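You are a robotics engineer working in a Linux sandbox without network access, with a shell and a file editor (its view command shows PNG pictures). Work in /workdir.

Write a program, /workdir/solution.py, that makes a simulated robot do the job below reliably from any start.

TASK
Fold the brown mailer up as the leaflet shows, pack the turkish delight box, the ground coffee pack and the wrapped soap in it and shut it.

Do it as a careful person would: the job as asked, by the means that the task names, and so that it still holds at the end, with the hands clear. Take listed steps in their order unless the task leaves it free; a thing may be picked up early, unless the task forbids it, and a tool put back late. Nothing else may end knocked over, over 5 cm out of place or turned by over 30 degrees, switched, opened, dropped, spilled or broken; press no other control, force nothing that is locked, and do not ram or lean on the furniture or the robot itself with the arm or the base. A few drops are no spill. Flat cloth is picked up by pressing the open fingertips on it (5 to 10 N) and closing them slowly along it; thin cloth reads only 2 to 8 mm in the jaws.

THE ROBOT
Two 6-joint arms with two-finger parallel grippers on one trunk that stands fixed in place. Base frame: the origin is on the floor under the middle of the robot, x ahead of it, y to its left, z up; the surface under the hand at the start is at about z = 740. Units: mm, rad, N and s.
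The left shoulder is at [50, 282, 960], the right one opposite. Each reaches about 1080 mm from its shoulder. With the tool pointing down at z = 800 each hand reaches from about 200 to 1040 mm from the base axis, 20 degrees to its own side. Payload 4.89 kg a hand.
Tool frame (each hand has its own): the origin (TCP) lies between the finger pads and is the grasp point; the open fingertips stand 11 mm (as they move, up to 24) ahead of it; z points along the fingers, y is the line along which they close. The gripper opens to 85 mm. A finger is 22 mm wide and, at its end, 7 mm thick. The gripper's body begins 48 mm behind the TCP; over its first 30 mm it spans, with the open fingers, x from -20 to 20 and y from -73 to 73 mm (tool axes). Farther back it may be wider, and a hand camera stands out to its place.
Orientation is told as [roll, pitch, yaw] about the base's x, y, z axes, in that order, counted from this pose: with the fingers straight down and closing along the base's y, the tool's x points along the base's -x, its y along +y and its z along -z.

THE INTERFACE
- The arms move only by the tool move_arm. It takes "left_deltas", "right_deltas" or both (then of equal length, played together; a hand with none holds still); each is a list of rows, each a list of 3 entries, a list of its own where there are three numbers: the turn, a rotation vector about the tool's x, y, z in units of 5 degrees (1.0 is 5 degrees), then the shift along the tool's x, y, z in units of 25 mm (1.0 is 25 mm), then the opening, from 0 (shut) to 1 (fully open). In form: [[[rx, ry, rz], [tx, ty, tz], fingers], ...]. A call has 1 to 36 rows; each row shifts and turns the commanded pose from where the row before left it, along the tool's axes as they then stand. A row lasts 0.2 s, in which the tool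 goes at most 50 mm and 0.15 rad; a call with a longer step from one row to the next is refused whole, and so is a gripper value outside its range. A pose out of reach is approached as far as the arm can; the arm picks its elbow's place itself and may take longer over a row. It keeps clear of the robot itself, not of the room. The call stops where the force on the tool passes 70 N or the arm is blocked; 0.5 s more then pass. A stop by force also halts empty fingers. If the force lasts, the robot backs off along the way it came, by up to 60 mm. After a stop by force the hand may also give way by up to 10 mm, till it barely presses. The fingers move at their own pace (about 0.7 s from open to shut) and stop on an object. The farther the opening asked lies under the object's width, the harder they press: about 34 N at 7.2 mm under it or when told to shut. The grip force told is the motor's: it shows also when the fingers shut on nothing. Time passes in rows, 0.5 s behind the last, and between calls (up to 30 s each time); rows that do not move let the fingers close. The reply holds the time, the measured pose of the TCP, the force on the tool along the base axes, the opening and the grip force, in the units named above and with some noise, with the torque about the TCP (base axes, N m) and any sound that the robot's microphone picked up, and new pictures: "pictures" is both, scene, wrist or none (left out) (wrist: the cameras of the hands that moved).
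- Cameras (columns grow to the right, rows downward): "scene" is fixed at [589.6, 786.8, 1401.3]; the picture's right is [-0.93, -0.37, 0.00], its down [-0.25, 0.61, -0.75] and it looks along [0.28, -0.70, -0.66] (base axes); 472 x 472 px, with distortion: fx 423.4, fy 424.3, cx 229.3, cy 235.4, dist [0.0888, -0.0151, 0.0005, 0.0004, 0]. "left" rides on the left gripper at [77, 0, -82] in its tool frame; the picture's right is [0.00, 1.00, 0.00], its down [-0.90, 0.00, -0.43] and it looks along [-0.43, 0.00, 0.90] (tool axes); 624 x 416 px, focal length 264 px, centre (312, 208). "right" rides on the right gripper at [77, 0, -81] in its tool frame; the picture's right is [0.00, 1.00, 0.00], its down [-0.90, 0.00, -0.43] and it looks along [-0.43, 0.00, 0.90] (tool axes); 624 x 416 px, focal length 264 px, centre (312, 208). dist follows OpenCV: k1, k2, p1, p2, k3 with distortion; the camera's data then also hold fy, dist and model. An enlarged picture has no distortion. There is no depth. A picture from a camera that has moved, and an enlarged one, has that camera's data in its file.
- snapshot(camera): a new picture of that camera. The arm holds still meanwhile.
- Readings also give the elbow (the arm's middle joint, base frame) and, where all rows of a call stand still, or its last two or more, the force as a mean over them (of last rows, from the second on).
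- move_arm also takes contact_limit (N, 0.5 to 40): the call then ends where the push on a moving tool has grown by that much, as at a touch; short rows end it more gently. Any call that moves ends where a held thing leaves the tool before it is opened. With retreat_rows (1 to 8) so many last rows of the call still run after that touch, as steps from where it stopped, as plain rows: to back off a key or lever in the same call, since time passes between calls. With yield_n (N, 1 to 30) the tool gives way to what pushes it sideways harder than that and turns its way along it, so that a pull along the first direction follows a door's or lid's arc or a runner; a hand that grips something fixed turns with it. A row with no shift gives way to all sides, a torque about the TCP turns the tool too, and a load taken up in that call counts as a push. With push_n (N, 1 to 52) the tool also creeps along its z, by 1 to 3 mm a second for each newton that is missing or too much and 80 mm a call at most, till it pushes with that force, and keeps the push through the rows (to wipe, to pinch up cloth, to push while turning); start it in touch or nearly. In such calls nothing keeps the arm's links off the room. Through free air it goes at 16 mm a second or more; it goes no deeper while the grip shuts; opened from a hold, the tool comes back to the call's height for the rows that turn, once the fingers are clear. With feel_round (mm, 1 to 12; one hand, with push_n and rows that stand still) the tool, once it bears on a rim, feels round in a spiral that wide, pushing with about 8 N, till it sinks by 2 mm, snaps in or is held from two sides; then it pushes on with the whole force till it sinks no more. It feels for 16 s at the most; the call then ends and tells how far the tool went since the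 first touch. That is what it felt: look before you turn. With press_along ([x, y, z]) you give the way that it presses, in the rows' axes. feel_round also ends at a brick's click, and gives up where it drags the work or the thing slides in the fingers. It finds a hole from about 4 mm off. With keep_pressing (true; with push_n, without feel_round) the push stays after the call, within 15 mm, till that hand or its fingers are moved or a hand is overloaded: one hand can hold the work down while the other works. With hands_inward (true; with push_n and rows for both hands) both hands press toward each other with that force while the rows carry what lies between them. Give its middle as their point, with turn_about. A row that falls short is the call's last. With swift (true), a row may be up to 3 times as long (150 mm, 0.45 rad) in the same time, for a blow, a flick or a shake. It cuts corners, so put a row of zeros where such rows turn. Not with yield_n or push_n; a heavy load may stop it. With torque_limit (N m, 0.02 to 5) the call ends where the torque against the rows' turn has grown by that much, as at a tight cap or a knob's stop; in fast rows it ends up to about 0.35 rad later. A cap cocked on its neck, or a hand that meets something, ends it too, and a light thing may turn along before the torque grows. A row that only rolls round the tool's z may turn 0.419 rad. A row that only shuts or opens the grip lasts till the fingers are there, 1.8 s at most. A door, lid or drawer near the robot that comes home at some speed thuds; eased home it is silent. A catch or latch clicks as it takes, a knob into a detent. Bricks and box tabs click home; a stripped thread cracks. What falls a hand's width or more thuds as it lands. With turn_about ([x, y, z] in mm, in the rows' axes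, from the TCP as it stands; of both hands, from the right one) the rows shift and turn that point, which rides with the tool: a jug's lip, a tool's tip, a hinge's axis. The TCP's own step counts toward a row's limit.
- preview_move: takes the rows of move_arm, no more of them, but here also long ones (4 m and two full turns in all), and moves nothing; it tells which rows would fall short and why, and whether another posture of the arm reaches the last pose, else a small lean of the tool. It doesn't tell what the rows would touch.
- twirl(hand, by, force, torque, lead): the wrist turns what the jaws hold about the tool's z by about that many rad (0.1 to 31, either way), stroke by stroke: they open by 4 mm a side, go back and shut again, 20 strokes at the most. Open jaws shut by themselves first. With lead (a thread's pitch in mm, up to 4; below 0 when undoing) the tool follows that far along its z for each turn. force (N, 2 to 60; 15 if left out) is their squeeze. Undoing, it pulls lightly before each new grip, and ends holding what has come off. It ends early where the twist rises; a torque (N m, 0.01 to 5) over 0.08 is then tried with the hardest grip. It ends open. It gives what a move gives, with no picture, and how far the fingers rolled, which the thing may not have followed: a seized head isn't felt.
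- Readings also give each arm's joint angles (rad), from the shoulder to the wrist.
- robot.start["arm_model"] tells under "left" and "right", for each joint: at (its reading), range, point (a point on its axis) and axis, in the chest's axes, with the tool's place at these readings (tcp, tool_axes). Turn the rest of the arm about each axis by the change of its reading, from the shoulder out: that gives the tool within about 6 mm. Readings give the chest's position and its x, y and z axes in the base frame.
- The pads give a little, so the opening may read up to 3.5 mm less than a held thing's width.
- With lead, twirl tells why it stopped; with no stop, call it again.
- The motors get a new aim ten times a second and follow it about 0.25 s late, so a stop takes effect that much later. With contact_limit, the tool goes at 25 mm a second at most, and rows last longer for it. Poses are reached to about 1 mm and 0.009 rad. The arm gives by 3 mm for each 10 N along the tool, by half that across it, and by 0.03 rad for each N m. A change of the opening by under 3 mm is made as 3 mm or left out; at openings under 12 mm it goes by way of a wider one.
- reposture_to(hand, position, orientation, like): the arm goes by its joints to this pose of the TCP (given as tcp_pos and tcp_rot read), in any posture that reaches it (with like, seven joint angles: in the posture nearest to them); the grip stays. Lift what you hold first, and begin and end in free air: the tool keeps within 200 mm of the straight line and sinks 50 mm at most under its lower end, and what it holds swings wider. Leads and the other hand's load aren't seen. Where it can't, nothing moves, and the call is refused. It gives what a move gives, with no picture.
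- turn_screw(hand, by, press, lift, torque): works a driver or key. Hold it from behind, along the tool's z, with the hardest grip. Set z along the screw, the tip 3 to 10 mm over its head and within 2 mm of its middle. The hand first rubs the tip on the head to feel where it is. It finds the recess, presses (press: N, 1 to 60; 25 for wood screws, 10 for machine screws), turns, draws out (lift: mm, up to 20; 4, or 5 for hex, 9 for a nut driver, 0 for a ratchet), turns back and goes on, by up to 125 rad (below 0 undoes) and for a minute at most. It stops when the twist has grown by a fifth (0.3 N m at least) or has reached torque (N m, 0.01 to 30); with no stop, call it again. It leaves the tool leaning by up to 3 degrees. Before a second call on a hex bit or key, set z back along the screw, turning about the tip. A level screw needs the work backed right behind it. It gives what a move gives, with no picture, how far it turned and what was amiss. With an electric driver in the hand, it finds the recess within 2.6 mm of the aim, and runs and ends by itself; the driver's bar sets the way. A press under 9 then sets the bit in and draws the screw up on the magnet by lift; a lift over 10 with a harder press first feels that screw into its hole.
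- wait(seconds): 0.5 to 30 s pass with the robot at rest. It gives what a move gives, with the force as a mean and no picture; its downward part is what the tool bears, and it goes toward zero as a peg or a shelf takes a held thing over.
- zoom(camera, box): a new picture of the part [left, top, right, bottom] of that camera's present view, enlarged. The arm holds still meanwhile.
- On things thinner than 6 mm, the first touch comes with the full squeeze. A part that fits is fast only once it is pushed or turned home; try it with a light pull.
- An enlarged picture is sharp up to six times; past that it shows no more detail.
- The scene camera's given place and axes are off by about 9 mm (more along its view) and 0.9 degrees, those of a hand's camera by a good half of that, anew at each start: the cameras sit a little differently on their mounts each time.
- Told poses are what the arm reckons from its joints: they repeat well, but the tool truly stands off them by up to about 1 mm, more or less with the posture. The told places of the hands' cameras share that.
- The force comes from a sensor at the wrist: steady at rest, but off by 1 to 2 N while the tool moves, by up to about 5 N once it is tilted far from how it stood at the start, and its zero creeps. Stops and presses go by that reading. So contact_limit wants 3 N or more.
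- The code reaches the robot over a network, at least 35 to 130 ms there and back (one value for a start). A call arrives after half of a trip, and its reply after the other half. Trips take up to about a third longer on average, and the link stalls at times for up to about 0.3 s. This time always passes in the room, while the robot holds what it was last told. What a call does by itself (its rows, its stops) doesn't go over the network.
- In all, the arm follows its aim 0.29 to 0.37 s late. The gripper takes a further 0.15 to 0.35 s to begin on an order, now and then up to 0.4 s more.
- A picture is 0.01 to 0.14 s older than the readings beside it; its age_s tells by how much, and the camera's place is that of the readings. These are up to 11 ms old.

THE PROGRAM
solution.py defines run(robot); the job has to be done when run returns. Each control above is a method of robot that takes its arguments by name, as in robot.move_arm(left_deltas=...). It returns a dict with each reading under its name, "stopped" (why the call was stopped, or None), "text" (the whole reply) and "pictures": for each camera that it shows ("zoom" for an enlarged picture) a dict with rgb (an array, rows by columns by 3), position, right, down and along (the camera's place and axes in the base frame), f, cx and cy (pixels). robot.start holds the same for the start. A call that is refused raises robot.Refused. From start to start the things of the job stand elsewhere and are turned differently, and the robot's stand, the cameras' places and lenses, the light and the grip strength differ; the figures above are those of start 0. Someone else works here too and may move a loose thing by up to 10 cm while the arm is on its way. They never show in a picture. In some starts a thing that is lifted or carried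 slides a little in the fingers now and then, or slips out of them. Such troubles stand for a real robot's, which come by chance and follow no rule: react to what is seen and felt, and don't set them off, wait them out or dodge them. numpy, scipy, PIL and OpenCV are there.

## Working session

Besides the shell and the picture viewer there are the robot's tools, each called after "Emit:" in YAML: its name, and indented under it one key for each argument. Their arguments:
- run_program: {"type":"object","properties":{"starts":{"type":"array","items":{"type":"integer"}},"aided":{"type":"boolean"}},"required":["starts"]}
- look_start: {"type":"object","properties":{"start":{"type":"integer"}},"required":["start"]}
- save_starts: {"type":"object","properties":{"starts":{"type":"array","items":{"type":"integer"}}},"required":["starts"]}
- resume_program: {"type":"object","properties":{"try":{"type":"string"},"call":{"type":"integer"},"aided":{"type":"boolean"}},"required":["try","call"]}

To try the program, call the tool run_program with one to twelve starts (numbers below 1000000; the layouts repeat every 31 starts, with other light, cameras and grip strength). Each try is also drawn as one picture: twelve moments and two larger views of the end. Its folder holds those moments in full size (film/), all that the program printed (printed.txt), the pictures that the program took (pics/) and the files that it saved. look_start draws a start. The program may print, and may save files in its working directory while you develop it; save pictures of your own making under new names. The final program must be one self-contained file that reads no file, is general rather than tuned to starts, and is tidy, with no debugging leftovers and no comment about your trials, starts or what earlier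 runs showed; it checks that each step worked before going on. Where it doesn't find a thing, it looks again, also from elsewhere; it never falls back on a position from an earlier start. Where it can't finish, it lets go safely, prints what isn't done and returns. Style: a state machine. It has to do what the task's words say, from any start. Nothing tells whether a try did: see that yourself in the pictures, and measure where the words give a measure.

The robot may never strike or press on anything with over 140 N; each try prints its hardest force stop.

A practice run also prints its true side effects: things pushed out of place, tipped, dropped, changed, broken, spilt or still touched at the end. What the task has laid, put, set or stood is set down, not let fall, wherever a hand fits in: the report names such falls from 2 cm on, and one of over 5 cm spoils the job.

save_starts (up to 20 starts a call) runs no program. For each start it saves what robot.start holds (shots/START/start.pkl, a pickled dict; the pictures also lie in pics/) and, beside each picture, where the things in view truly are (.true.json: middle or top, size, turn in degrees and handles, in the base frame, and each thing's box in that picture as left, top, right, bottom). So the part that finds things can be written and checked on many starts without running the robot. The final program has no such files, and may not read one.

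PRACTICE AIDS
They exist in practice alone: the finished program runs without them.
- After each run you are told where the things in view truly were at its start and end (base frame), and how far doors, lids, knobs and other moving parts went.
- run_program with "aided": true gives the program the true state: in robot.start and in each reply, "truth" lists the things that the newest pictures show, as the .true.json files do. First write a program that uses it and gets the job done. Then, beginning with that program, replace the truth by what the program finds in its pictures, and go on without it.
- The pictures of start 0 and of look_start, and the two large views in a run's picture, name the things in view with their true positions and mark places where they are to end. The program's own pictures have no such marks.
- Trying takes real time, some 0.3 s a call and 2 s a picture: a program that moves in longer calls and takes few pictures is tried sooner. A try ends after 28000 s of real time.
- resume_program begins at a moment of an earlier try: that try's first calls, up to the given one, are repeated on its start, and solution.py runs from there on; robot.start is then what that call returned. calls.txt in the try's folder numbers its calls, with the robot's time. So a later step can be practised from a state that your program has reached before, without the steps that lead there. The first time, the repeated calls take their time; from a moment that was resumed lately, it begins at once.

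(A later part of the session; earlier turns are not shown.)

```bash
cd /workdir; cat runs/019_start2/log.txt | sed 's/ L[FB]E=[0-9]*//g; s/ R[FB]E=[0-9]*//g; s/ [LR]OW=[0-9]*//g' | cut -c1-200
```

```text
  locate (743,316,1.0) t0 BW=85 FW=90 LIW=104 LWT=75 RWT=74
#146 t206 run l:[-19.7  94.4 120.1] e[0.3 0.4 0.1] F[0.2 0.6 1. ] w0.0
       (743,316,1.0) t0 BW=85 FW=90 LIW=104 LWT=75 RIW=105 RWT=74
      TEXT heard: click, click
#148 t209 seat_side l:[11.3 94.5 68.5] e[0.7 0.5 5.6] F[-2.2  0.  10.8] w0.0
       (744,316,1.0) t0 BW=88 FW=90 LIW=98 LWT=81 RIW=105 RWT=74
#150 t211 seat_side l:[-28.4 184.4 139.2] e[1.  0.4 0.3] F[0.4 0.5 0.4] w0.0
       (743,316,1.0) t0 BW=88 FW=90 LIW=98 LWT=81 RWT=74
#152 t213 run r:[-21.1 -93.9 119.7] e[-1.1  0.1 -0.3] F[0.2 0.3 0.4] w0.0
       (743,316,0.9) t0 FW=90 LIW=98 LWT=81 RIW=105 RWT=74
      TEXT heard: click, click
#154 t216 seat_side r:[  9.4 -93.   68.5] e[-1.2  1.   5.6] F[-1.4  0.2 10. ] w0.0
       (744,316,0.9) t0 BW=89 FW=90 LIW=98 LWT=81 RIW=98 RWT=81
#156 t218 seat_side r:[ -29.3 -183.3  139.4] e[0.  0.7 0.5] F[-0.1  0.1  0.3] w0.0
       (744,316,0.9) t0 LIW=98 LWT=81 RIW=98 RWT=81
#158 t225 pinch r:[-62.3 -41.9  27.5] e[-0.8  0.1  0.5] F[0.9 0.6 1.8] w2.7
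       (742,315,1.2) t0 BW=89 FW=90 LIW=98 LWT=81 RIW=98 RWT=81
#160 t227 bring_box r:[-61.9 -42.4  27.5] e[-0.4 -0.4  0.5] F[0.6 0.1 1.5] w2.7
       (741,228,0.3) t0 BW=89 FW=90 LIW=98 LWT=81 RIW=98 RWT=81
#162 t230 let_go r:[ -61.7 -152.3  137.7] e[-0.2 -0.3  0.7] F[0.3 0.8 1.8] w35.9
       (740,229,0.3) t0 FW=90 LIW=98 LWT=81 RIW=98 RWT=81
  locate (740,229,0.3) t0 FW=90 LIW=98 LWT=81 RIW=98 RWT=81
  good [808.0, -17.0, 755.0] -92.0 True
#165 t234 pack r:[ -15.3 -245.2  105.4] e[-0.3 -0.2  0.4] F[-0.2  0.3 -0.1] w74.9
#166 t239 pack r:[  65.9 -246.8   12.6] e[-0.9 -0.4  0.6] F[0.7 0.1 1.2] w51.9
#167 t240 pack r:[  65.8 -246.2   47.1] e[-1.   0.2  0.1] F[ 0.1 -0.5  0.3] w51.9
#168 t245 pack r:[ 3.3 48.3 26.2] e[-0.7  0.4  0.7] F[ 0.7 -0.1 -0.5] w51.9
#169 t246 pack r:[ 3.2 48.1 17.4] e[-0.8  0.2  0.9] F[ 0.5  0.1 -0.8] w51.9
#170 t249 pack r:[-19.9  25.3 102.3] e[-0.6 -0.1  0.8] F[ 0.8 -0.1  1.3] w59.7
   turkish delight box [ 2.2 49.  14. ] -180.0 0 True
   ground coffee pack [ 127.3 -344.7   14. ] -92.0 0 True
   wrapped soap [ 191.7 -248.    14. ] -93.0 0 True
  locate (740,229,0.3) t0 BW=89 FW=90 LIW=98 LWT=81 RIW=98 RWT=81
  good [869.0, -115.0, 754.0] -92.0 True
#173 t252 pack r:[ -15.2 -245.1  106.1] e[-0.2 -0.1  1.1] F[ 0.6  0.4 -0.1] w85.0
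#174 t256 pack r:[ 127.2 -344.3   12.5] e[-0.   0.4  0.5] F[ 0.2 -0.1 -1.1] w69.8
#175 t257 pack r:[ 126.9 -344.4   46.6] e[-0.4  0.3 -0.4] F[ 0.1 -0.8 -1.1] w69.8
#176 t260 pack r:[ 26.7 -28.5  25.6] e[-0.9  0.4  0.6] F[-0.1 -0.1 -0.8] w69.8
#177 t262 pack r:[ 27.  -28.4  16.8] e[-0.6  0.5  0.8] F[ 0.7  0.5 -0.6] w69.8
#178 t265 pack r:[ -0.2 -16.2 102.8] e[-0.   0.7  1.1] F[-0.  -0.3 -0.6] w77.2
   turkish delight box [ 1.3 52.  14. ] -178.0 0 True
   ground coffee pack [ 26.9 -28.1  13. ] -90.0 0 True
   wrapped soap [ 191.7 -248.    14. ] -93.0 0 True
  locate (740,229,0.3) t0 BW=89 FW=90 LIW=98 LWT=81 RIW=98 RWT=81
  good [933.0, -18.0, 754.0] -93.0 True
#181 t267 pack r:[ -15.3 -245.2  105.9] e[-0.3 -0.2  0.9] F[-0.1 -0.1  0. ] w80.3
#182 t270 pack r:[ 191.5 -247.7   12.5] e[-0.2  0.3  0.5] F[ 0.8 -0.6 -1.2] w60.1
#183 t271 pack r:[ 191.4 -247.6   47.3] e[-0.3  0.4  0.3] F[-0.  -0.9 -0.1] w60.1
#184 t275 pack r:[-20.6 -27.7  25.8] e[-0.6  0.6  1.7] F[-0.2 -0.1 -0.7] w60.1
#185 t276 pack r:[-20.7 -27.7  15.8] e[-0.7  0.6  0.7] F[-0.2  0.3 -1.1] w60.1
#186 t279 pack r:[-32.8 -20.4 106.1] e[-0.3  0.1  1.2] F[ 0.2 -1.2 -0.1] w67.1
   turkish delight box [ 1.3 52.  14. ] -178.0 0 True
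   ground coffee pack [ 26.9 -28.1  13. ] -90.0 0 True
   wrapped soap [-21.1 -27.9  13. ] -91.0 0 True
  locate (740,229,0.3) t0 BW=89 FW=90 LIW=98 LWT=81 RIW=98 RWT=81
#189 t282 take_wing r:[  10.5 -189.5  215.9] e[0.5 0.5 0.9] F[ 0.1 -0.2  1.3] w49.1
       (740,229,0.3) t0 LIW=98 LWT=81 RIW=98 RWT=81
#191 t287 pinch r:[  66.9 -121.1  135.1] e[0.3 0.9 0.7] F[ 0.5 -0.4  1.8] w2.7
       (741,228,0.6) t0 BW=89 FW=90 LWT=81 RIW=98 RWT=81
#193 t290 crease_tuck l:[108.2 -67.9 225. ] e[-0.8 -0.2 -0.3] F[-0.6 -0.3  0.5] w0.0
       (741,229,0.0) t0 BW=89 FW=90 LWT=81 RIW=98 RWT=81
#195 t293 crease_tuck l:[ 17.6 -75.  165.7] e[-1.   0.3  0.8] F[ 0.5 -0.1  5.1] w0.0 r:[  62.  -121.4  135.4] e[0.2 0.3 0.7] F[-0.6 -1.7  2. ] w3.1
       (739,227,1.0) t0 BW=89 FW=90 LIW=98 LWT=81 RIW=98 RLW=9 RWT=81 TF=116
#197 t296 crease_tuck l:[ 33.8 115.5 245.9] e[-0.3 -0.1 -0.3] F[-0.4  0.   0.8] w0.0
       (740,228,1.0) t0 BW=89 FW=90 LWT=81 LID=-3 RIW=98 RLW=8 RWT=81 TF=59
#199 t298 take_wing l:[ 10.8 190.2 215. ] e[ 0.8  0.2 -0. ] F[-0.1 -0.4  0.7] w50.3
       (740,228,0.6) t0 BW=89 FW=90 LWT=81 LID=-3 RIW=98 RLW=8 RWT=81 TF=59
#201 t303 pinch l:[ 66.7 122.5 134. ] e[ 0.1  0.5 -0.4] F[-0.8 -0.5  0.4] w2.7
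       (740,228,0.3) t0 BW=89 LIW=98 LWT=81 LID=-3 RIW=98 RLW=8 RWT=81 TF=59
#203 t306 both l:[ 32.   84.8 136.2] e[-0.2  1.1  0. ] F[1.  3.6 0.2] w2.7 r:[ 32.7 -83.7 136.9] e[ 0.5 -0.1  0.7] F[ 0.3 -2.  -0.6] w2.7
       (741,230,-0.6) t0 BW=90 LIW=98 LLW=96 LWT=81 LID=-3 RIW=98 RLW=95 RWT=81 TF=59
#205 t309 both l:[-9.8 84.1 93.3] e[-0.3  0.4 -0.1] F[0.4 3.4 2.8] w2.7 r:[-10.  -83.8  95.2] e[-0.5 -0.1  1.8] F[2.7 1.6 0. ] w3.1
       (743,229,-0.6) t0 FW=90 LIW=98 LLW=96 LWT=81 LID=40 RIW=99 RLW=95 RWT=81 TF=59
#207 t312 both l:[-61.7  90.6 109.9] e[ 0.2  1.1 -0.4] F[1.9 3.4 1.3] w24.2 r:[-62.  -89.8 112.5] e[-0.1 -0.3  2.2] F[ 0.7  0.9 -0.9] w23.8
       (742,230,-0.3) t0 FW=90 LIW=98 LLW=67 LWT=81 LID=15 RIW=99 RLW=68 RWT=81 TF=59
#209 t314 both l:[-79.6 190.6 170.6] e[0.4 0.6 0.6] F[0.  0.9 1.3] w24.2 r:[ -80.1 -190.2  171.6] e[-0.1 -0.2  1.6] F[-0.3 -0.5  0.4] w23.8
       (742,230,-0.3) t0 FW=90 LIW=98 LLW=67 LWT=81 LID=15 RIW=99 RLW=68 RWT=81 TF=59
  locate (742,230,-0.3) t0 FW=90 LIW=98 LLW=67 LWT=81 LID=15 RIW=99 RLW=68 RWT=81 TF=59
#212 t318 shut_lid l:[72.4 15.6 35.3] e[-0.1  0.6 -0.7] F[ 0.4 -0.4 -0.4] w85.0
       (742,230,-0.3) t0 BW=91 FW=90 LIW=98 LLW=67 LWT=81 LID=15 RIW=99 RLW=68 RWT=81
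#214 t322 shut_lid r:[  3.5   4.7 183.3] e[-0.3  0.7  1.4] F[ 0.  -0.3  2.6] w73.3
       (742,230,0.0) t0 BW=91 FW=90 LIW=98 LLW=67 LWT=81 LID=15 RIW=99 RLW=68 RWT=81 TF=59
#216 t326 shut_lid r:[-31.    4.2 142.5] e[ 2.9  0.2 23.9] F[ 2.  -1.  32.8] w64.0
       (713,229,0.0) t0 BW=91 FW=90 LIW=91 LLW=52 LWT=89 LID=20 RIW=91 RLW=52 RWT=88 TF=85
#218 t329 shut_lid r:[-15.9   4.3 131.2] e[ 2.1  0.3 20.7] F[-1.4 -1.7 30.8] w61.6
       (713,229,0.0) t0 BW=90 FW=90 LIW=91 LLW=52 LWT=89 LID=17 RIW=91 RLW=52 RWT=89 TF=104
#220 t331 shut_lid r:[-25.4   3.2 120.2] e[ 4.  -0.8 33.7] F[ 7.   3.  51.4] w60.8
       (713,229,0.0) t0 BW=90 FW=90 LIW=84 LLW=50 LWT=96 LID=27 RIW=84 RLW=50 RWT=96 TF=108
      TEXT stops so far: 1, the hardest at 72 N | stopped in row 6 (right hand): the force on the tool passed its limit at 72 N (the readings are from after the stop); the commanded pose is now the me
#222 t333 shut_lid r:[-31.6   0.1 119.6] e[0. 0. 0.] F[ 1.8 -0.8  6.5] w77.6
       (712,230,0.0) t0 BW=90 FW=90 LIW=84 LLW=47 LWT=95 LID=26 RIW=85 RLW=46 RWT=95 TF=88
```

View /workdir/runs/019_start2/film.png

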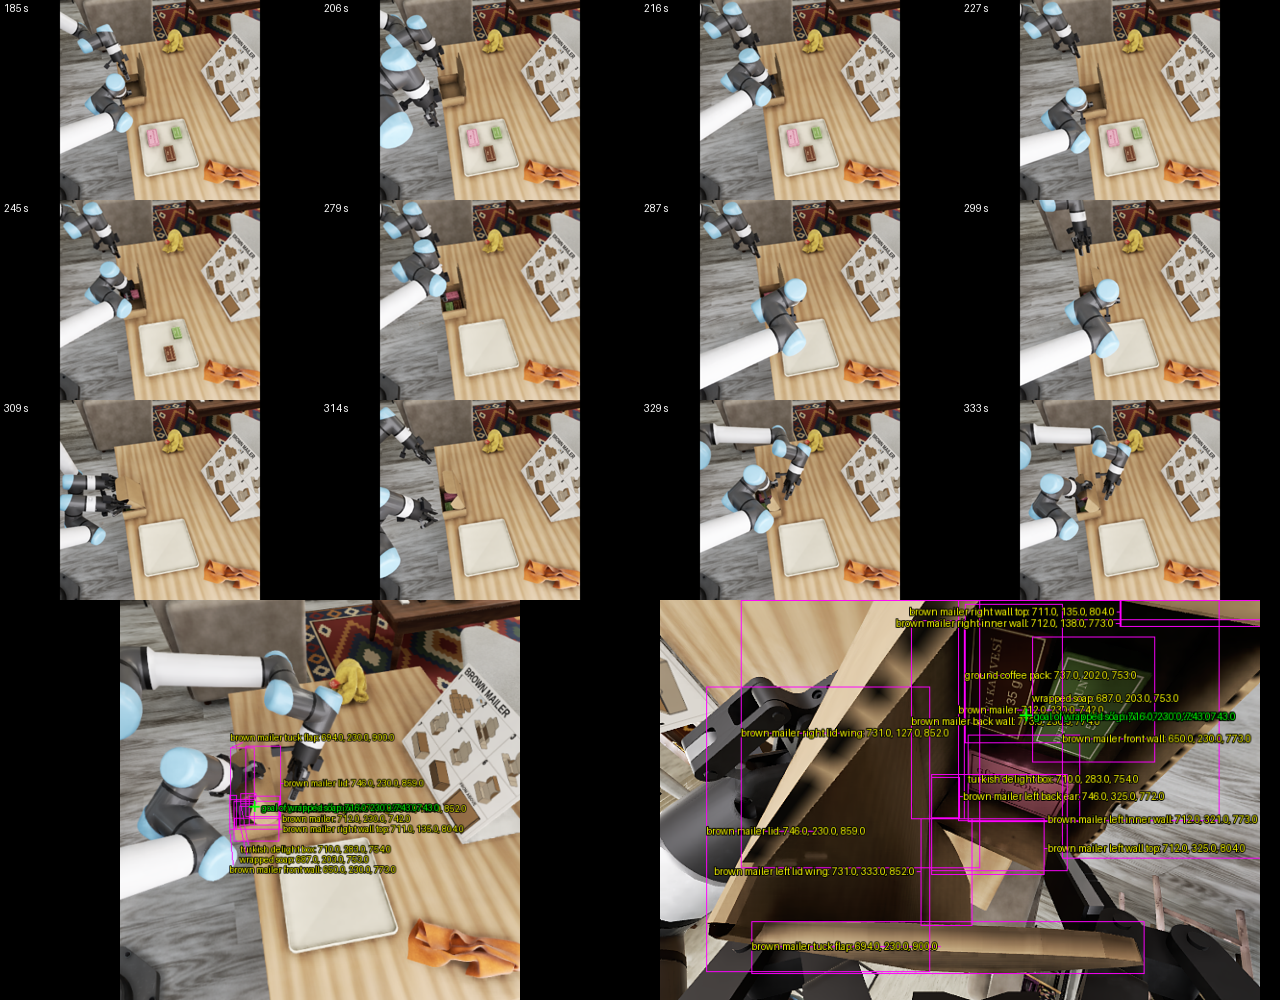

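```bash
cd /workdir; ls; ls dev src runs
```

```text
__pycache__
dev
m.png
m_left.png
m_right.png
m_scene.png
pics
runs
shots
solution.py
src
start0
dev:
aid.py
f.sh
harness.py
lib0.py
lib1.py
mk.sh
mont.py
r15.py
r16.py
r17.py
r18.py
r19.py
rep.py
s.py
s1.py
t0.py
t1.py
top.py

runs:
003_start0
004_start0
005_start0
006_start0
007_start0
008_start0
009_start0
010_start0
011_start0
012_start0
013_start0
014_start0
015_start0
016_start0
017_start0
017_start2
018_start2
019_start2

src:
a_geom.py
b_arms.py
d_job.py
```

```bash
cd /workdir; cat src/a_geom.py; cat src/b_arms.py
```

```text
import re
from collections import namedtuple

import cv2
import numpy as np
from scipy import ndimage
from scipy.spatial.transform import Rotation

TABLE = 740.0
LEFT, RIGHT = 1, -1
HAND = {LEFT: "left", RIGHT: "right"}
DOWN = np.diag([-1.0, 1.0, -1.0])


# ---------------------------------------------------------------- geometry

def vec(*values):
    return np.array(values, float)


def sin(degrees):
    return np.sin(np.radians(degrees))


def cos(degrees):
    return np.cos(np.radians(degrees))


def rx(degrees):
    return Rotation.from_rotvec([np.radians(degrees), 0, 0]).as_matrix()


def ry(degrees):
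    return Rotation.from_rotvec([0, np.radians(degrees), 0]).as_matrix()


def rz(degrees):
    return Rotation.from_rotvec([0, 0, np.radians(degrees)]).as_matrix()


def tool(yaw=0, back=0, left=0):
    """Tool axes: fingers down, turned by yaw, leaned to the back (+x), then to the left (+y)."""
    return rx(-left) @ ry(back) @ rz(yaw) @ DOWN


def ramp(value, knots, levels):
    return float(np.interp(value, knots, levels))


def tip_ahead(width):
    """How far the fingertips stand ahead of the TCP at this opening."""
    return np.sqrt(57.5 ** 2 - (37 - (85 - width) / 2) ** 2) - 33


class Way(namedtuple("Way", "tip axes width rows", defaults=(None, None, None))):
    """A waypoint: the middle between the fingertips, the tool's axes and the opening."""

    def shifted(self, *offset):
        return self._replace(tip=self.tip + vec(*offset), rows=None)

    def backed(self, distance):
        return self.shifted(*(-distance * self.axes[:, 2]))

    def opened(self, width, rows=None):
        return self._replace(width=width, rows=rows)

    def turned(self, turn, pivot):
        return Way(pivot + turn @ (self.tip - pivot), turn @ self.axes, self.width)


def touching(point, normal, axes, width=0):
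    """The waypoint at which the shut fingertips just touch a face at this point."""
    corner = vec(11, 7 + width / 2, 0) * np.clip(-axes.T @ normal / 0.15, -1, 1)
    return Way(point - axes @ corner, axes, width)


class Frame(namedtuple("Frame", "x y yaw")):
    """A frame on the table. The mailer's has x towards the lid and y along the front wall."""

    @property
    def origin(self):
        return vec(self.x, self.y, TABLE)

    def point(self, *local):
        return self.origin + rz(self.yaw) @ vec(*local)

    def local(self, point):
        return rz(-self.yaw) @ (point - self.origin)

    def way(self, way):
        return way._replace(tip=self.point(*way.tip), axes=rz(self.yaw) @ way.axes)

    def local_way(self, way):
        return Way(self.local(way.tip), rz(-self.yaw) @ way.axes, way.width)


ROOM = Frame(0.0, 0.0, 0.0)


class Trouble(Exception):
    """A step did not work."""


# ---------------------------------------------------------------- arms

class Arms:
    """Moves the fingertips of both hands along waypoints."""

    def __init__(self, robot):
        self.robot = robot
        self.reply = robot.start
        self.aim = {}
        for side in HAND:
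            self.aim[side] = self.measured(side, 0 if self.grip(side) > 5 else min(85, self.width(side)))
        self.heard = ""

    def reading(self, side, name):
        return self.reply[f"{HAND[side]}_{name}"]

    def width(self, side):
        return self.reading(side, "grip_width")

    def grip(self, side):
        return self.reading(side, "finger_force")

    def force(self, side):
        return vec(*self.reading(side, "wrist_force"))

    def measured(self, side, width=None):
        width = self.aim[side].width if width is None else width
        axes = Rotation.from_euler("xyz", self.reading(side, "tcp_rot")).as_matrix() @ DOWN
        return Way(vec(*self.reading(side, "tcp_pos")) + axes[:, 2] * tip_ahead(width), axes, width)

    def where(self, side, frame=ROOM):
        return frame.local_way(self.aim[side])

    @staticmethod
    def spread(start, ways, step):
        """One waypoint for each row of a move."""
        rows = []
        for way in ways:
            turn = Rotation.from_matrix(start.axes.T @ way.axes).as_rotvec()
            shift = way.tip - start.tip
            count = way.rows or int(np.ceil(max(1, np.linalg.norm(shift) / step - 0.01, np.linalg.norm(turn) / 0.14,
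                                                abs(way.width - start.width) / 30)))
            for share in np.arange(1, count + 1) / count:
                rows.append(Way(start.tip + share * shift, start.axes @ Rotation.from_rotvec(share * turn).as_matrix(),
                                start.width + share * (way.width - start.width)))
            start = way
        return rows

    @staticmethod
    def deltas(start, rows):
        out = []
        for row in rows:
            turn = Rotation.from_matrix(start.axes.T @ row.axes).as_rotvec()
            shift = row.tip - row.axes[:, 2] * tip_ahead(row.width) - start.tip + start.axes[:, 2] * tip_ahead(start.width)
            out.append([(np.degrees(turn) / 5).tolist(), (start.axes.T @ shift / 25).tolist(), float(np.clip(row.width / 85, 0, 1))])
            start = row
        return out

    def go(self, frame, paths, step=44, **options):
        """Runs the paths {side: waypoints} together. Tells whether a touch ended them."""
        rows = {side: self.spread(self.aim[side], [frame.way(way) for way in ways], step) for side, ways in paths.items()}
        count = max(map(len, rows.values()))
        rows = {side: path + path[-1:] * (count - len(path)) for side, path in rows.items()}
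        done = 0
        while done < count:
            chunk = {side: path[done:done + 36] for side, path in rows.items()}
            deltas = {f"{HAND[side]}_deltas": self.deltas(self.aim[side], path) for side, path in chunk.items()}
            self.reply = self.robot.move_arm(**deltas, **options)
            self.heard += self.reply["text"]
            self.aim.update({side: path[-1] for side, path in chunk.items()})
            why = self.reply["stopped"]
            if not why and "out of reach" not in self.reply["text"]:
                done += 36
                continue
            found = re.search(r"stopped in row (\d+)", self.reply["text"])
            row = int(found.group(1)) if found else 36
            for side in HAND if why else chunk:
                self.aim[side] = self.measured(side, chunk[side][:row][-1].width if side in chunk else None)
            if why and "held thing left" in why:
                done += row
                if done >= count:
                    self.go(ROOM, {side: [ROOM.local_way(path[-1])] for side, path in rows.items()})
            elif why and "contact_limit" in options:
                return True
            else:
                raise Trouble(why or "a pose is out of reach")
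        return False

    def press(self, side, force):
        """Presses straight down with the fingertips and keeps pressing, with no sideways strain."""
        options = dict(push_n=force, keep_pressing=True, press_along=(self.aim[side].axes.T @ vec(0, 0, -1)).tolist())
        self.go(ROOM, {side: [self.where(side)._replace(rows=6)]}, **options)
        strain = self.force(side) * vec(1, 1, 0)
        if np.linalg.norm(strain) > 0.15 * force:
            eased = self.where(side).shifted(*(0.3 * strain))
            self.go(ROOM, {side: [eased._replace(rows=2), eased._replace(rows=2)]}, **options)
        if self.force(side)[2] < 0.6 * force:
            raise Trouble("the fingertips do not bear on the card")

    def unpress(self, side, height=35):
        lifted = self.where(side).shifted(0, 0, height)
        self.go(ROOM, {side: [lifted._replace(rows=3), lifted]})
        self.aim[side] = self.measured(side)
```

```bash
cd /workdir; cat src/d_job.py
```

```text
# ---------------------------------------------------------------- the job

Good = namedtuple("Good", "name depth span height x y roll pitch")
DELIGHT = Good("turkish delight box", 85, 52, 22, 4, 50, 15, 0)
COFFEE = Good("ground coffee pack", 45, 70, 20, 28, -30, -8, -3)
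SOAP = Good("wrapped soap", 42, 60, 20, -21, -29, -5, 7)
LID_HINGE = vec(63, 0, 64.5)


class Job:

    def go(self, paths, **options):
        return self.arms.go(self.box, paths, **options)

    def here(self, side):
        return self.arms.where(side, self.box)

    def hold_down(self, side, spot, other=()):
        """Pins the card to the table with two open fingertips."""
        way = touching(vec(*spot.tip[:2], 4), vec(0, 0, 1), spot.axes)._replace(width=spot.width)
        self.go({side: [way.shifted(0, 0, 70), way.shifted(0, 0, 12), way._replace(rows=2)], **dict(other)})
        self.arms.press(side, 32)

    def pinch(self, side, way, opening=50):
        """Takes a wall between the pads; the mailer lines up with them."""
        self.go({side: [way.opened(opening).backed(75), way.opened(opening), way.opened(8, 4), way.opened(0), way.opened(0, 2)]})

    @staticmethod
    def wall_push(end, angle, radius, y, axes):
        """The fingertips on the outer face of the front (end -1) or back (end 1) wall."""
        along, normal = vec(end * cos(angle), 0, sin(angle)), vec(end * sin(angle), 0, -cos(angle))
        return touching(vec(end * 61.5, y, 1.5) + radius * along + 1.5 * normal, normal, axes)

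    def drag_blank(self, goal):
        for _ in range(6):
            self.locate()
            shift = vec(goal.x - self.box.x, goal.y - self.box.y, 0)
            if abs(shift[0]) < 7 and abs(shift[1]) < 15:
                return
            down = Way(self.box.point(45, 0, -4), tool(), 85)
            self.arms.go(ROOM, {LEFT: [ROOM.local_way(way) for way in (down.shifted(0, 0, 35), down.shifted(0, 0, 10), down._replace(rows=2))]})
            end = ROOM.local_way(down).shifted(*(1.2 * shift))
            self.arms.go(ROOM, {LEFT: [end, end.shifted(0, 0, 12), end.shifted(0, 0, 22), end.shifted(0, 0, 40)]}, step=10)
        raise Trouble("the mailer does not follow the fingers")

    FLAT_GRIP = Way(vec(-95, -15, 1.5), ry(-90) @ tool(90, 0, -35), 0)

    def grip_blank(self):
        self.pinch(RIGHT, self.FLAT_GRIP, 40)

    def raise_back_wall(self):
        def swing(angle):
            return self.FLAT_GRIP.turned(ry(angle), vec(61.5, 0, 1.5))
        pin = touching(vec(108, 55, 3), vec(0, 0, 1), tool(-90, 18, 10))
        self.go({LEFT: [pin.shifted(0, 0, 80), pin.shifted(0, 0, 8), pin.shifted(0, 0, -3.5)._replace(rows=3)]})
        self.go({RIGHT: [swing(angle) for angle in [*range(7, 85, 7), *range(77, 34, -7)]]})
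        self.go({LEFT: [pin.shifted(0, 0, 25), pin.shifted(0, 170, 60)]})
        self.go({RIGHT: [swing(angle) for angle in range(28, -1, -7)]})

    def flatten(self, side, end, y, axes):
        """Presses a wall over as far as it goes, so that it springs back to upright."""
        start = self.wall_push(end, 140, 56, y, axes)
        low = self.wall_push(end, 160, 54, y, axes)
        for height in (11, 7, 3):
            low = low._replace(tip=vec(*low.tip[:2], height))
            self.go({side: [low._replace(rows=4), low._replace(rows=10)]})
            if self.box.local(self.arms.measured(side).tip)[2] < 22:
                break
        self.go({side: [start._replace(rows=3)]})

    def crease_back_wall(self):
        def arc(angle, radius=120, y=118):
            axes = tool(0, ramp(angle, (30, 90), (-15, 8)), ramp(y, (10, 118), (8, ramp(angle, (90, 135), (60, 30)))))
            return self.wall_push(1, angle, radius, y, axes)
        inward = [arc(135, 120, 60), arc(138, 105, 10), arc(140, 56, 10)]
        self.go({LEFT: [arc(17).shifted(-30, 50, 50), arc(17).shifted(-10, 45, 0), arc(17)]})
        self.go({LEFT: [arc(angle) for angle in range(27, 136, 9)]})
        self.go({LEFT: inward})
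        self.flatten(LEFT, 1, 10, inward[-1].axes)
        self.go({LEFT: inward[1::-1] + [arc(angle) for angle in range(135, 89, -15)] + [arc(90).shifted(0, 90, 0)]})

    def fold_front_wall(self):
        def swing(angle):
            return self.FLAT_GRIP.turned(ry(angle), vec(-61.5, 0, 1.5))

        def arc(angle):
            return self.wall_push(-1, angle, ramp(angle, (90, 140), (48, 56)), -25, tool(90, ramp(angle, (60, 140), (-60, -16)), -22))
        self.hold_down(LEFT, Way(vec(8, 196, 0), tool(-90, 0, 20), 70))
        self.go({RIGHT: [swing(angle) for angle in [*range(8, 105, 8), *range(96, 55, -8)]]})
        self.go({RIGHT: [swing(56).opened(30, 2), swing(56).opened(30).backed(55), arc(25).backed(30), arc(35)]})
        self.go({RIGHT: [arc(angle) for angle in range(50, 141, 10)]})
        self.flatten(RIGHT, -1, -25, arc(140).axes)
        self.go({RIGHT: [arc(angle) for angle in range(125, 79, -15)] + [arc(80).shifted(-10, 0, 60)]})
        self.arms.unpress(LEFT)

    @staticmethod
    def wall_grip(side):
        return Way(vec(-61.5, 42 * side, 27), tool(-90 * side, 0, 28 * side), 0)

    def take_front_wall(self, side):
        self.pinch(side, self.wall_grip(side))

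    def let_go(self, side):
        way = self.here(side).opened(36, 2)
        self.go({side: [way, way.opened(36).backed(60), way.shifted(0, 110 * side, 110)]})

    def fold_ear(self, side, end):
        def arc(angle):
            along = vec(-end * sin(angle), side * cos(angle), 0)
            normal = vec(end * cos(angle), side * sin(angle), 0)
            if end > 0:
                height, axes = 20, tool(0, ramp(angle, (20, 70), (0, -14)), 53 * side)
            else:
                height, axes = 28, tool(0, ramp(angle, (90, 160), (-15, -4)), side * ramp(angle, (90, 160), (25, 10)))
            way = touching(vec(end * 61.5, 95 * side, 0) + 41 * along + 1.5 * normal, normal, axes)
            return way._replace(tip=vec(*way.tip[:2], height))
        start = arc(0).shifted(58 * end, -6 * side, 0)
        self.go({side: [start.backed(85), start]})
        self.go({side: [arc(angle) for angle in range(0, 166, 15)] + [arc(165)._replace(rows=2)]})
        self.go({side: [arc(150).backed(5), arc(140).backed(40), arc(135).backed(150)]})

    def fold_ears(self, side):
        self.locate()
        self.take_front_wall(-side)
        self.locate()
        self.fold_ear(side, -1)
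        self.fold_ear(side, 1)

    @staticmethod
    def inner_face(side, outer, inner):
        """The point that is pushed on the inner wall, by the directions of the outer and the inner wall."""
        top = min(outer + 90, inner)
        y, z = (vec(98.2, 1.5) + 63.2 * vec(cos(outer), sin(outer)) + 6.6 * vec(cos(top), sin(top))
                + 46 * vec(cos(inner), sin(inner)) + 1.5 * vec(sin(inner), -cos(inner)))
        return vec(0, y * side, z)

    def roll_side(self, side):
        def curl(outer, inner, lean, width, pad):
            axes = tool(0, -15, lean * side)
            return Way(self.inner_face(side, outer, inner) + side * axes[:, 1] * (width / 2 + pad), axes, width)
        grip = self.wall_grip(-side)
        tilted = [grip.turned(rx(angle * side), vec(0, -99 * side, 0)) for angle in (7, 14)]
        under = Way(vec(0, 205 * side, 36), tool(0, -15, 50 * side), 0)
        self.go({-side: tilted, side: [under.shifted(0, 60 * side, 60), under.shifted(0, 45 * side, 4)]})
        self.go({side: [under]})
        self.go({-side: [tilted[0], grip], side: [curl(26, 26, 50, 0, 7)]})
        self.go({side: [curl(40, 40, 48, 0, 7), curl(60, 60, 45, 0, 7), curl(78, 80, 42, 0, 7), curl(90, 105, 40, 20, 7),
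                        curl(90, 130, 36, 50, 7), curl(90, 155, 32, 64, 4), curl(90, 172, 30, 62, 0)]}, step=20)

    def lock_side(self, side):
        """Squeezes the inner wall to the outer one. The inner finger rises, so that the tabs ride over the floor."""
        def clamp(inner):
            lean = ramp(inner, (195, 243, 270), (30, -6, 2))
            axes, point = tool(0, -15, lean * side), self.inner_face(side, 90, inner)
            point[2] = max(point[2], ramp(inner, (243, 270), (24, 26)))
            width = (100 - abs(point[1])) / cos(lean)
            return Way(point + side * axes[:, 1] * width / 2, axes, width, 2)
        self.go({side: [clamp(inner) for inner in (185, 200, 215, 225, 235, 243)]})
        self.go({side: [clamp(inner) for inner in (250, 257)]})
        self.go({side: [clamp(inner) for inner in (263, 270)]})
        self.go({side: [clamp(270).opened(0, 2)]})
        self.go({side: [clamp(270).opened(30, 2), clamp(270).opened(30).backed(60)]})

    def seat_side(self, side):
        top = touching(vec(0, 94 * side, 66), vec(0, 0, 1), tool(0, -15))
        self.go({side: [top.shifted(0, 0, 12)._replace(rows=3), top, top.shifted(0, 0, -6)._replace(rows=3), top.shifted(0, 0, -6)._replace(rows=3)]})
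        self.go({side: [top.shifted(0, 0, 25), top.shifted(-40, 90 * side, 70)]})

    def pack(self, good):
        lying = self.find_good(good)
        grip = Way(vec(0, 0, 8), tool(0, -15), good.span - 4)
        ready = grip.opened(min(85, good.span + 22)).shifted(0, 0, 4)
        beside = Way(vec(-15, -245, 105), grip.axes, ready.width)
        self.go({RIGHT: [beside]})
        self.arms.go(lying, {RIGHT: [ready.shifted(0, 0, 60), ready.shifted(0, 0, 15), ready._replace(rows=2), ready.opened(grip.width, 2), ready.opened(grip.width, 2)]})
        self.arms.go(lying, {RIGHT: [ready.opened(grip.width).shifted(0, 0, 35)]})
        corner = (abs(sin(good.roll)) * good.span + abs(sin(good.pitch)) * good.depth) / 2
        laid = grip.turned(rx(good.roll) @ ry(good.pitch), vec(0, 0, 0)).shifted(good.x, good.y, 3 + corner)
        self.go({RIGHT: [beside.opened(grip.width), laid.shifted(-12, -12 * np.sign(good.y), 85), laid.shifted(0, -3 * np.sign(good.y), 30), laid.shifted(0, 0, 8)]})
        self.go({RIGHT: [laid.shifted(0, 0, -1)._replace(rows=3)]})
        free = laid.opened(good.span + 7)
        self.go({RIGHT: [free._replace(rows=4), free._replace(rows=2), free.backed(30), free.backed(90)]})

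    @staticmethod
    def wing_grip(side, wing=0, lid=-3):
        grip = Way(LID_HINGE + vec(0, 122 * side, 70), tool(-90 * side, 0, 30 * side), 0)
        return grip.turned(rz(wing * side), LID_HINGE + vec(0, 87.3 * side, 0)).turned(ry(-lid), LID_HINGE)

    def take_wing(self, side):
        self.go({side: [Way(vec(10, 190 * side, 215), tool(-45 * side, 0, 20 * side), 50)]})
        self.pinch(side, self.wing_grip(side), 80)

    def crease_tuck(self):
        def arc(angle):
            turn = ry(3 - angle)
            point = LID_HINGE + ry(3) @ vec(0, -68, 118.9) + turn @ vec(1.5, 0, 44)
            return touching(point, turn @ vec(1, 0, 0), tool(0, ramp(angle, (0, 120), (8, -12)), 20))
        start = arc(0).shifted(25, 0, 0)
        self.go({LEFT: [Way(vec(0, 150, 280), start.axes, 0), start.shifted(0, 0, 55), start]})
        self.go({LEFT: [arc(angle) for angle in range(0, 121, 12)], RIGHT: [self.wing_grip(RIGHT, 8)]})
        self.go({LEFT: [arc(angle) for angle in range(105, 59, -15)] + [arc(60).shifted(-10, 0, 35), arc(60).shifted(-10, 190, 35)]})

    def enter_wings(self):
        def both(ways):
            self.go({side: ways(side) for side in HAND})
        both(lambda side: [self.wing_grip(side, angle) for angle in range(0, 97, 8)])
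        both(lambda side: [self.wing_grip(side, 96, angle) for angle in range(0, 43, 6)])
        last = {side: self.wing_grip(side, 88, 42) for side in HAND}
        both(lambda side: [last[side], last[side].opened(24, 2), last[side].opened(24).backed(55)])
        both(lambda side: [Way(vec(-80, 190 * side, 170), tool(0, -30, 15 * side), 24)])

    def shut_lid(self):
        def straddle(lid, tuck, on_lid, on_tuck, wider=0):
            """One fingertip on the lid and one on the tuck flap, so far from the crease between them."""
            back = LID_HINGE + ry(-lid) @ vec(1.5, -5, 118.9 - on_lid)
            front = LID_HINGE + ry(-lid) @ (vec(0, -5, 118.9) + ry(-tuck) @ vec(1.5, 0, on_tuck))
            turn = ry(np.degrees(np.arctan2(front[2] - back[2], back[0] - front[0])))
            return Way((back + front) / 2 + turn @ vec(wider / 2, 9, 5), turn @ tool(90, 0, -32), np.linalg.norm(back - front) + abs(wider))
        stop = Way(vec(72.5, 15, 36), tool(0, 28, 20), 85)
        first = straddle(28, 66, 10, 40, 26)
        self.go({LEFT: [Way(vec(50, 200, 90), stop.axes, 85), stop.shifted(14, 150, 10), stop.shifted(12, 0, 3), stop]})
        self.go({RIGHT: [first.shifted(-10, -130, 45), first.shifted(0, 0, 35), first.shifted(0, 0, 14)]})
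        self.go({RIGHT: [first, straddle(32, 70, 14, 38, 8), straddle(40, 72, 18, 38), straddle(47, 75, 24, 37), straddle(54, 80, 32, 36)]}, step=10)
        self.go({RIGHT: [straddle(54, 95, 42, 34), straddle(54, 105, 46, 33), straddle(54, 113, 48, 32)]}, step=4)
        self.go({RIGHT: [straddle(62, 112, 48, 32), straddle(70, 106, 48, 32)]}, step=5)
        self.go({RIGHT: [straddle(72, 104, 48, 32, -14), straddle(80, 95, 49, 32, -16), straddle(92, 88, 50, 20, -22)]}, step=5)
        end = self.here(RIGHT)
        self.go({RIGHT: [end.shifted(-5, 0, 50), end.shifted(0, -150, 120)], LEFT: [stop.shifted(12, 0, 5), stop.shifted(5, 30, 60), stop.shifted(-20, 130, 110)]})

    def bring_box(self):
        self.box = self.packing_spot()
        self.go({RIGHT: [self.wall_grip(RIGHT)]}, step=20)
```

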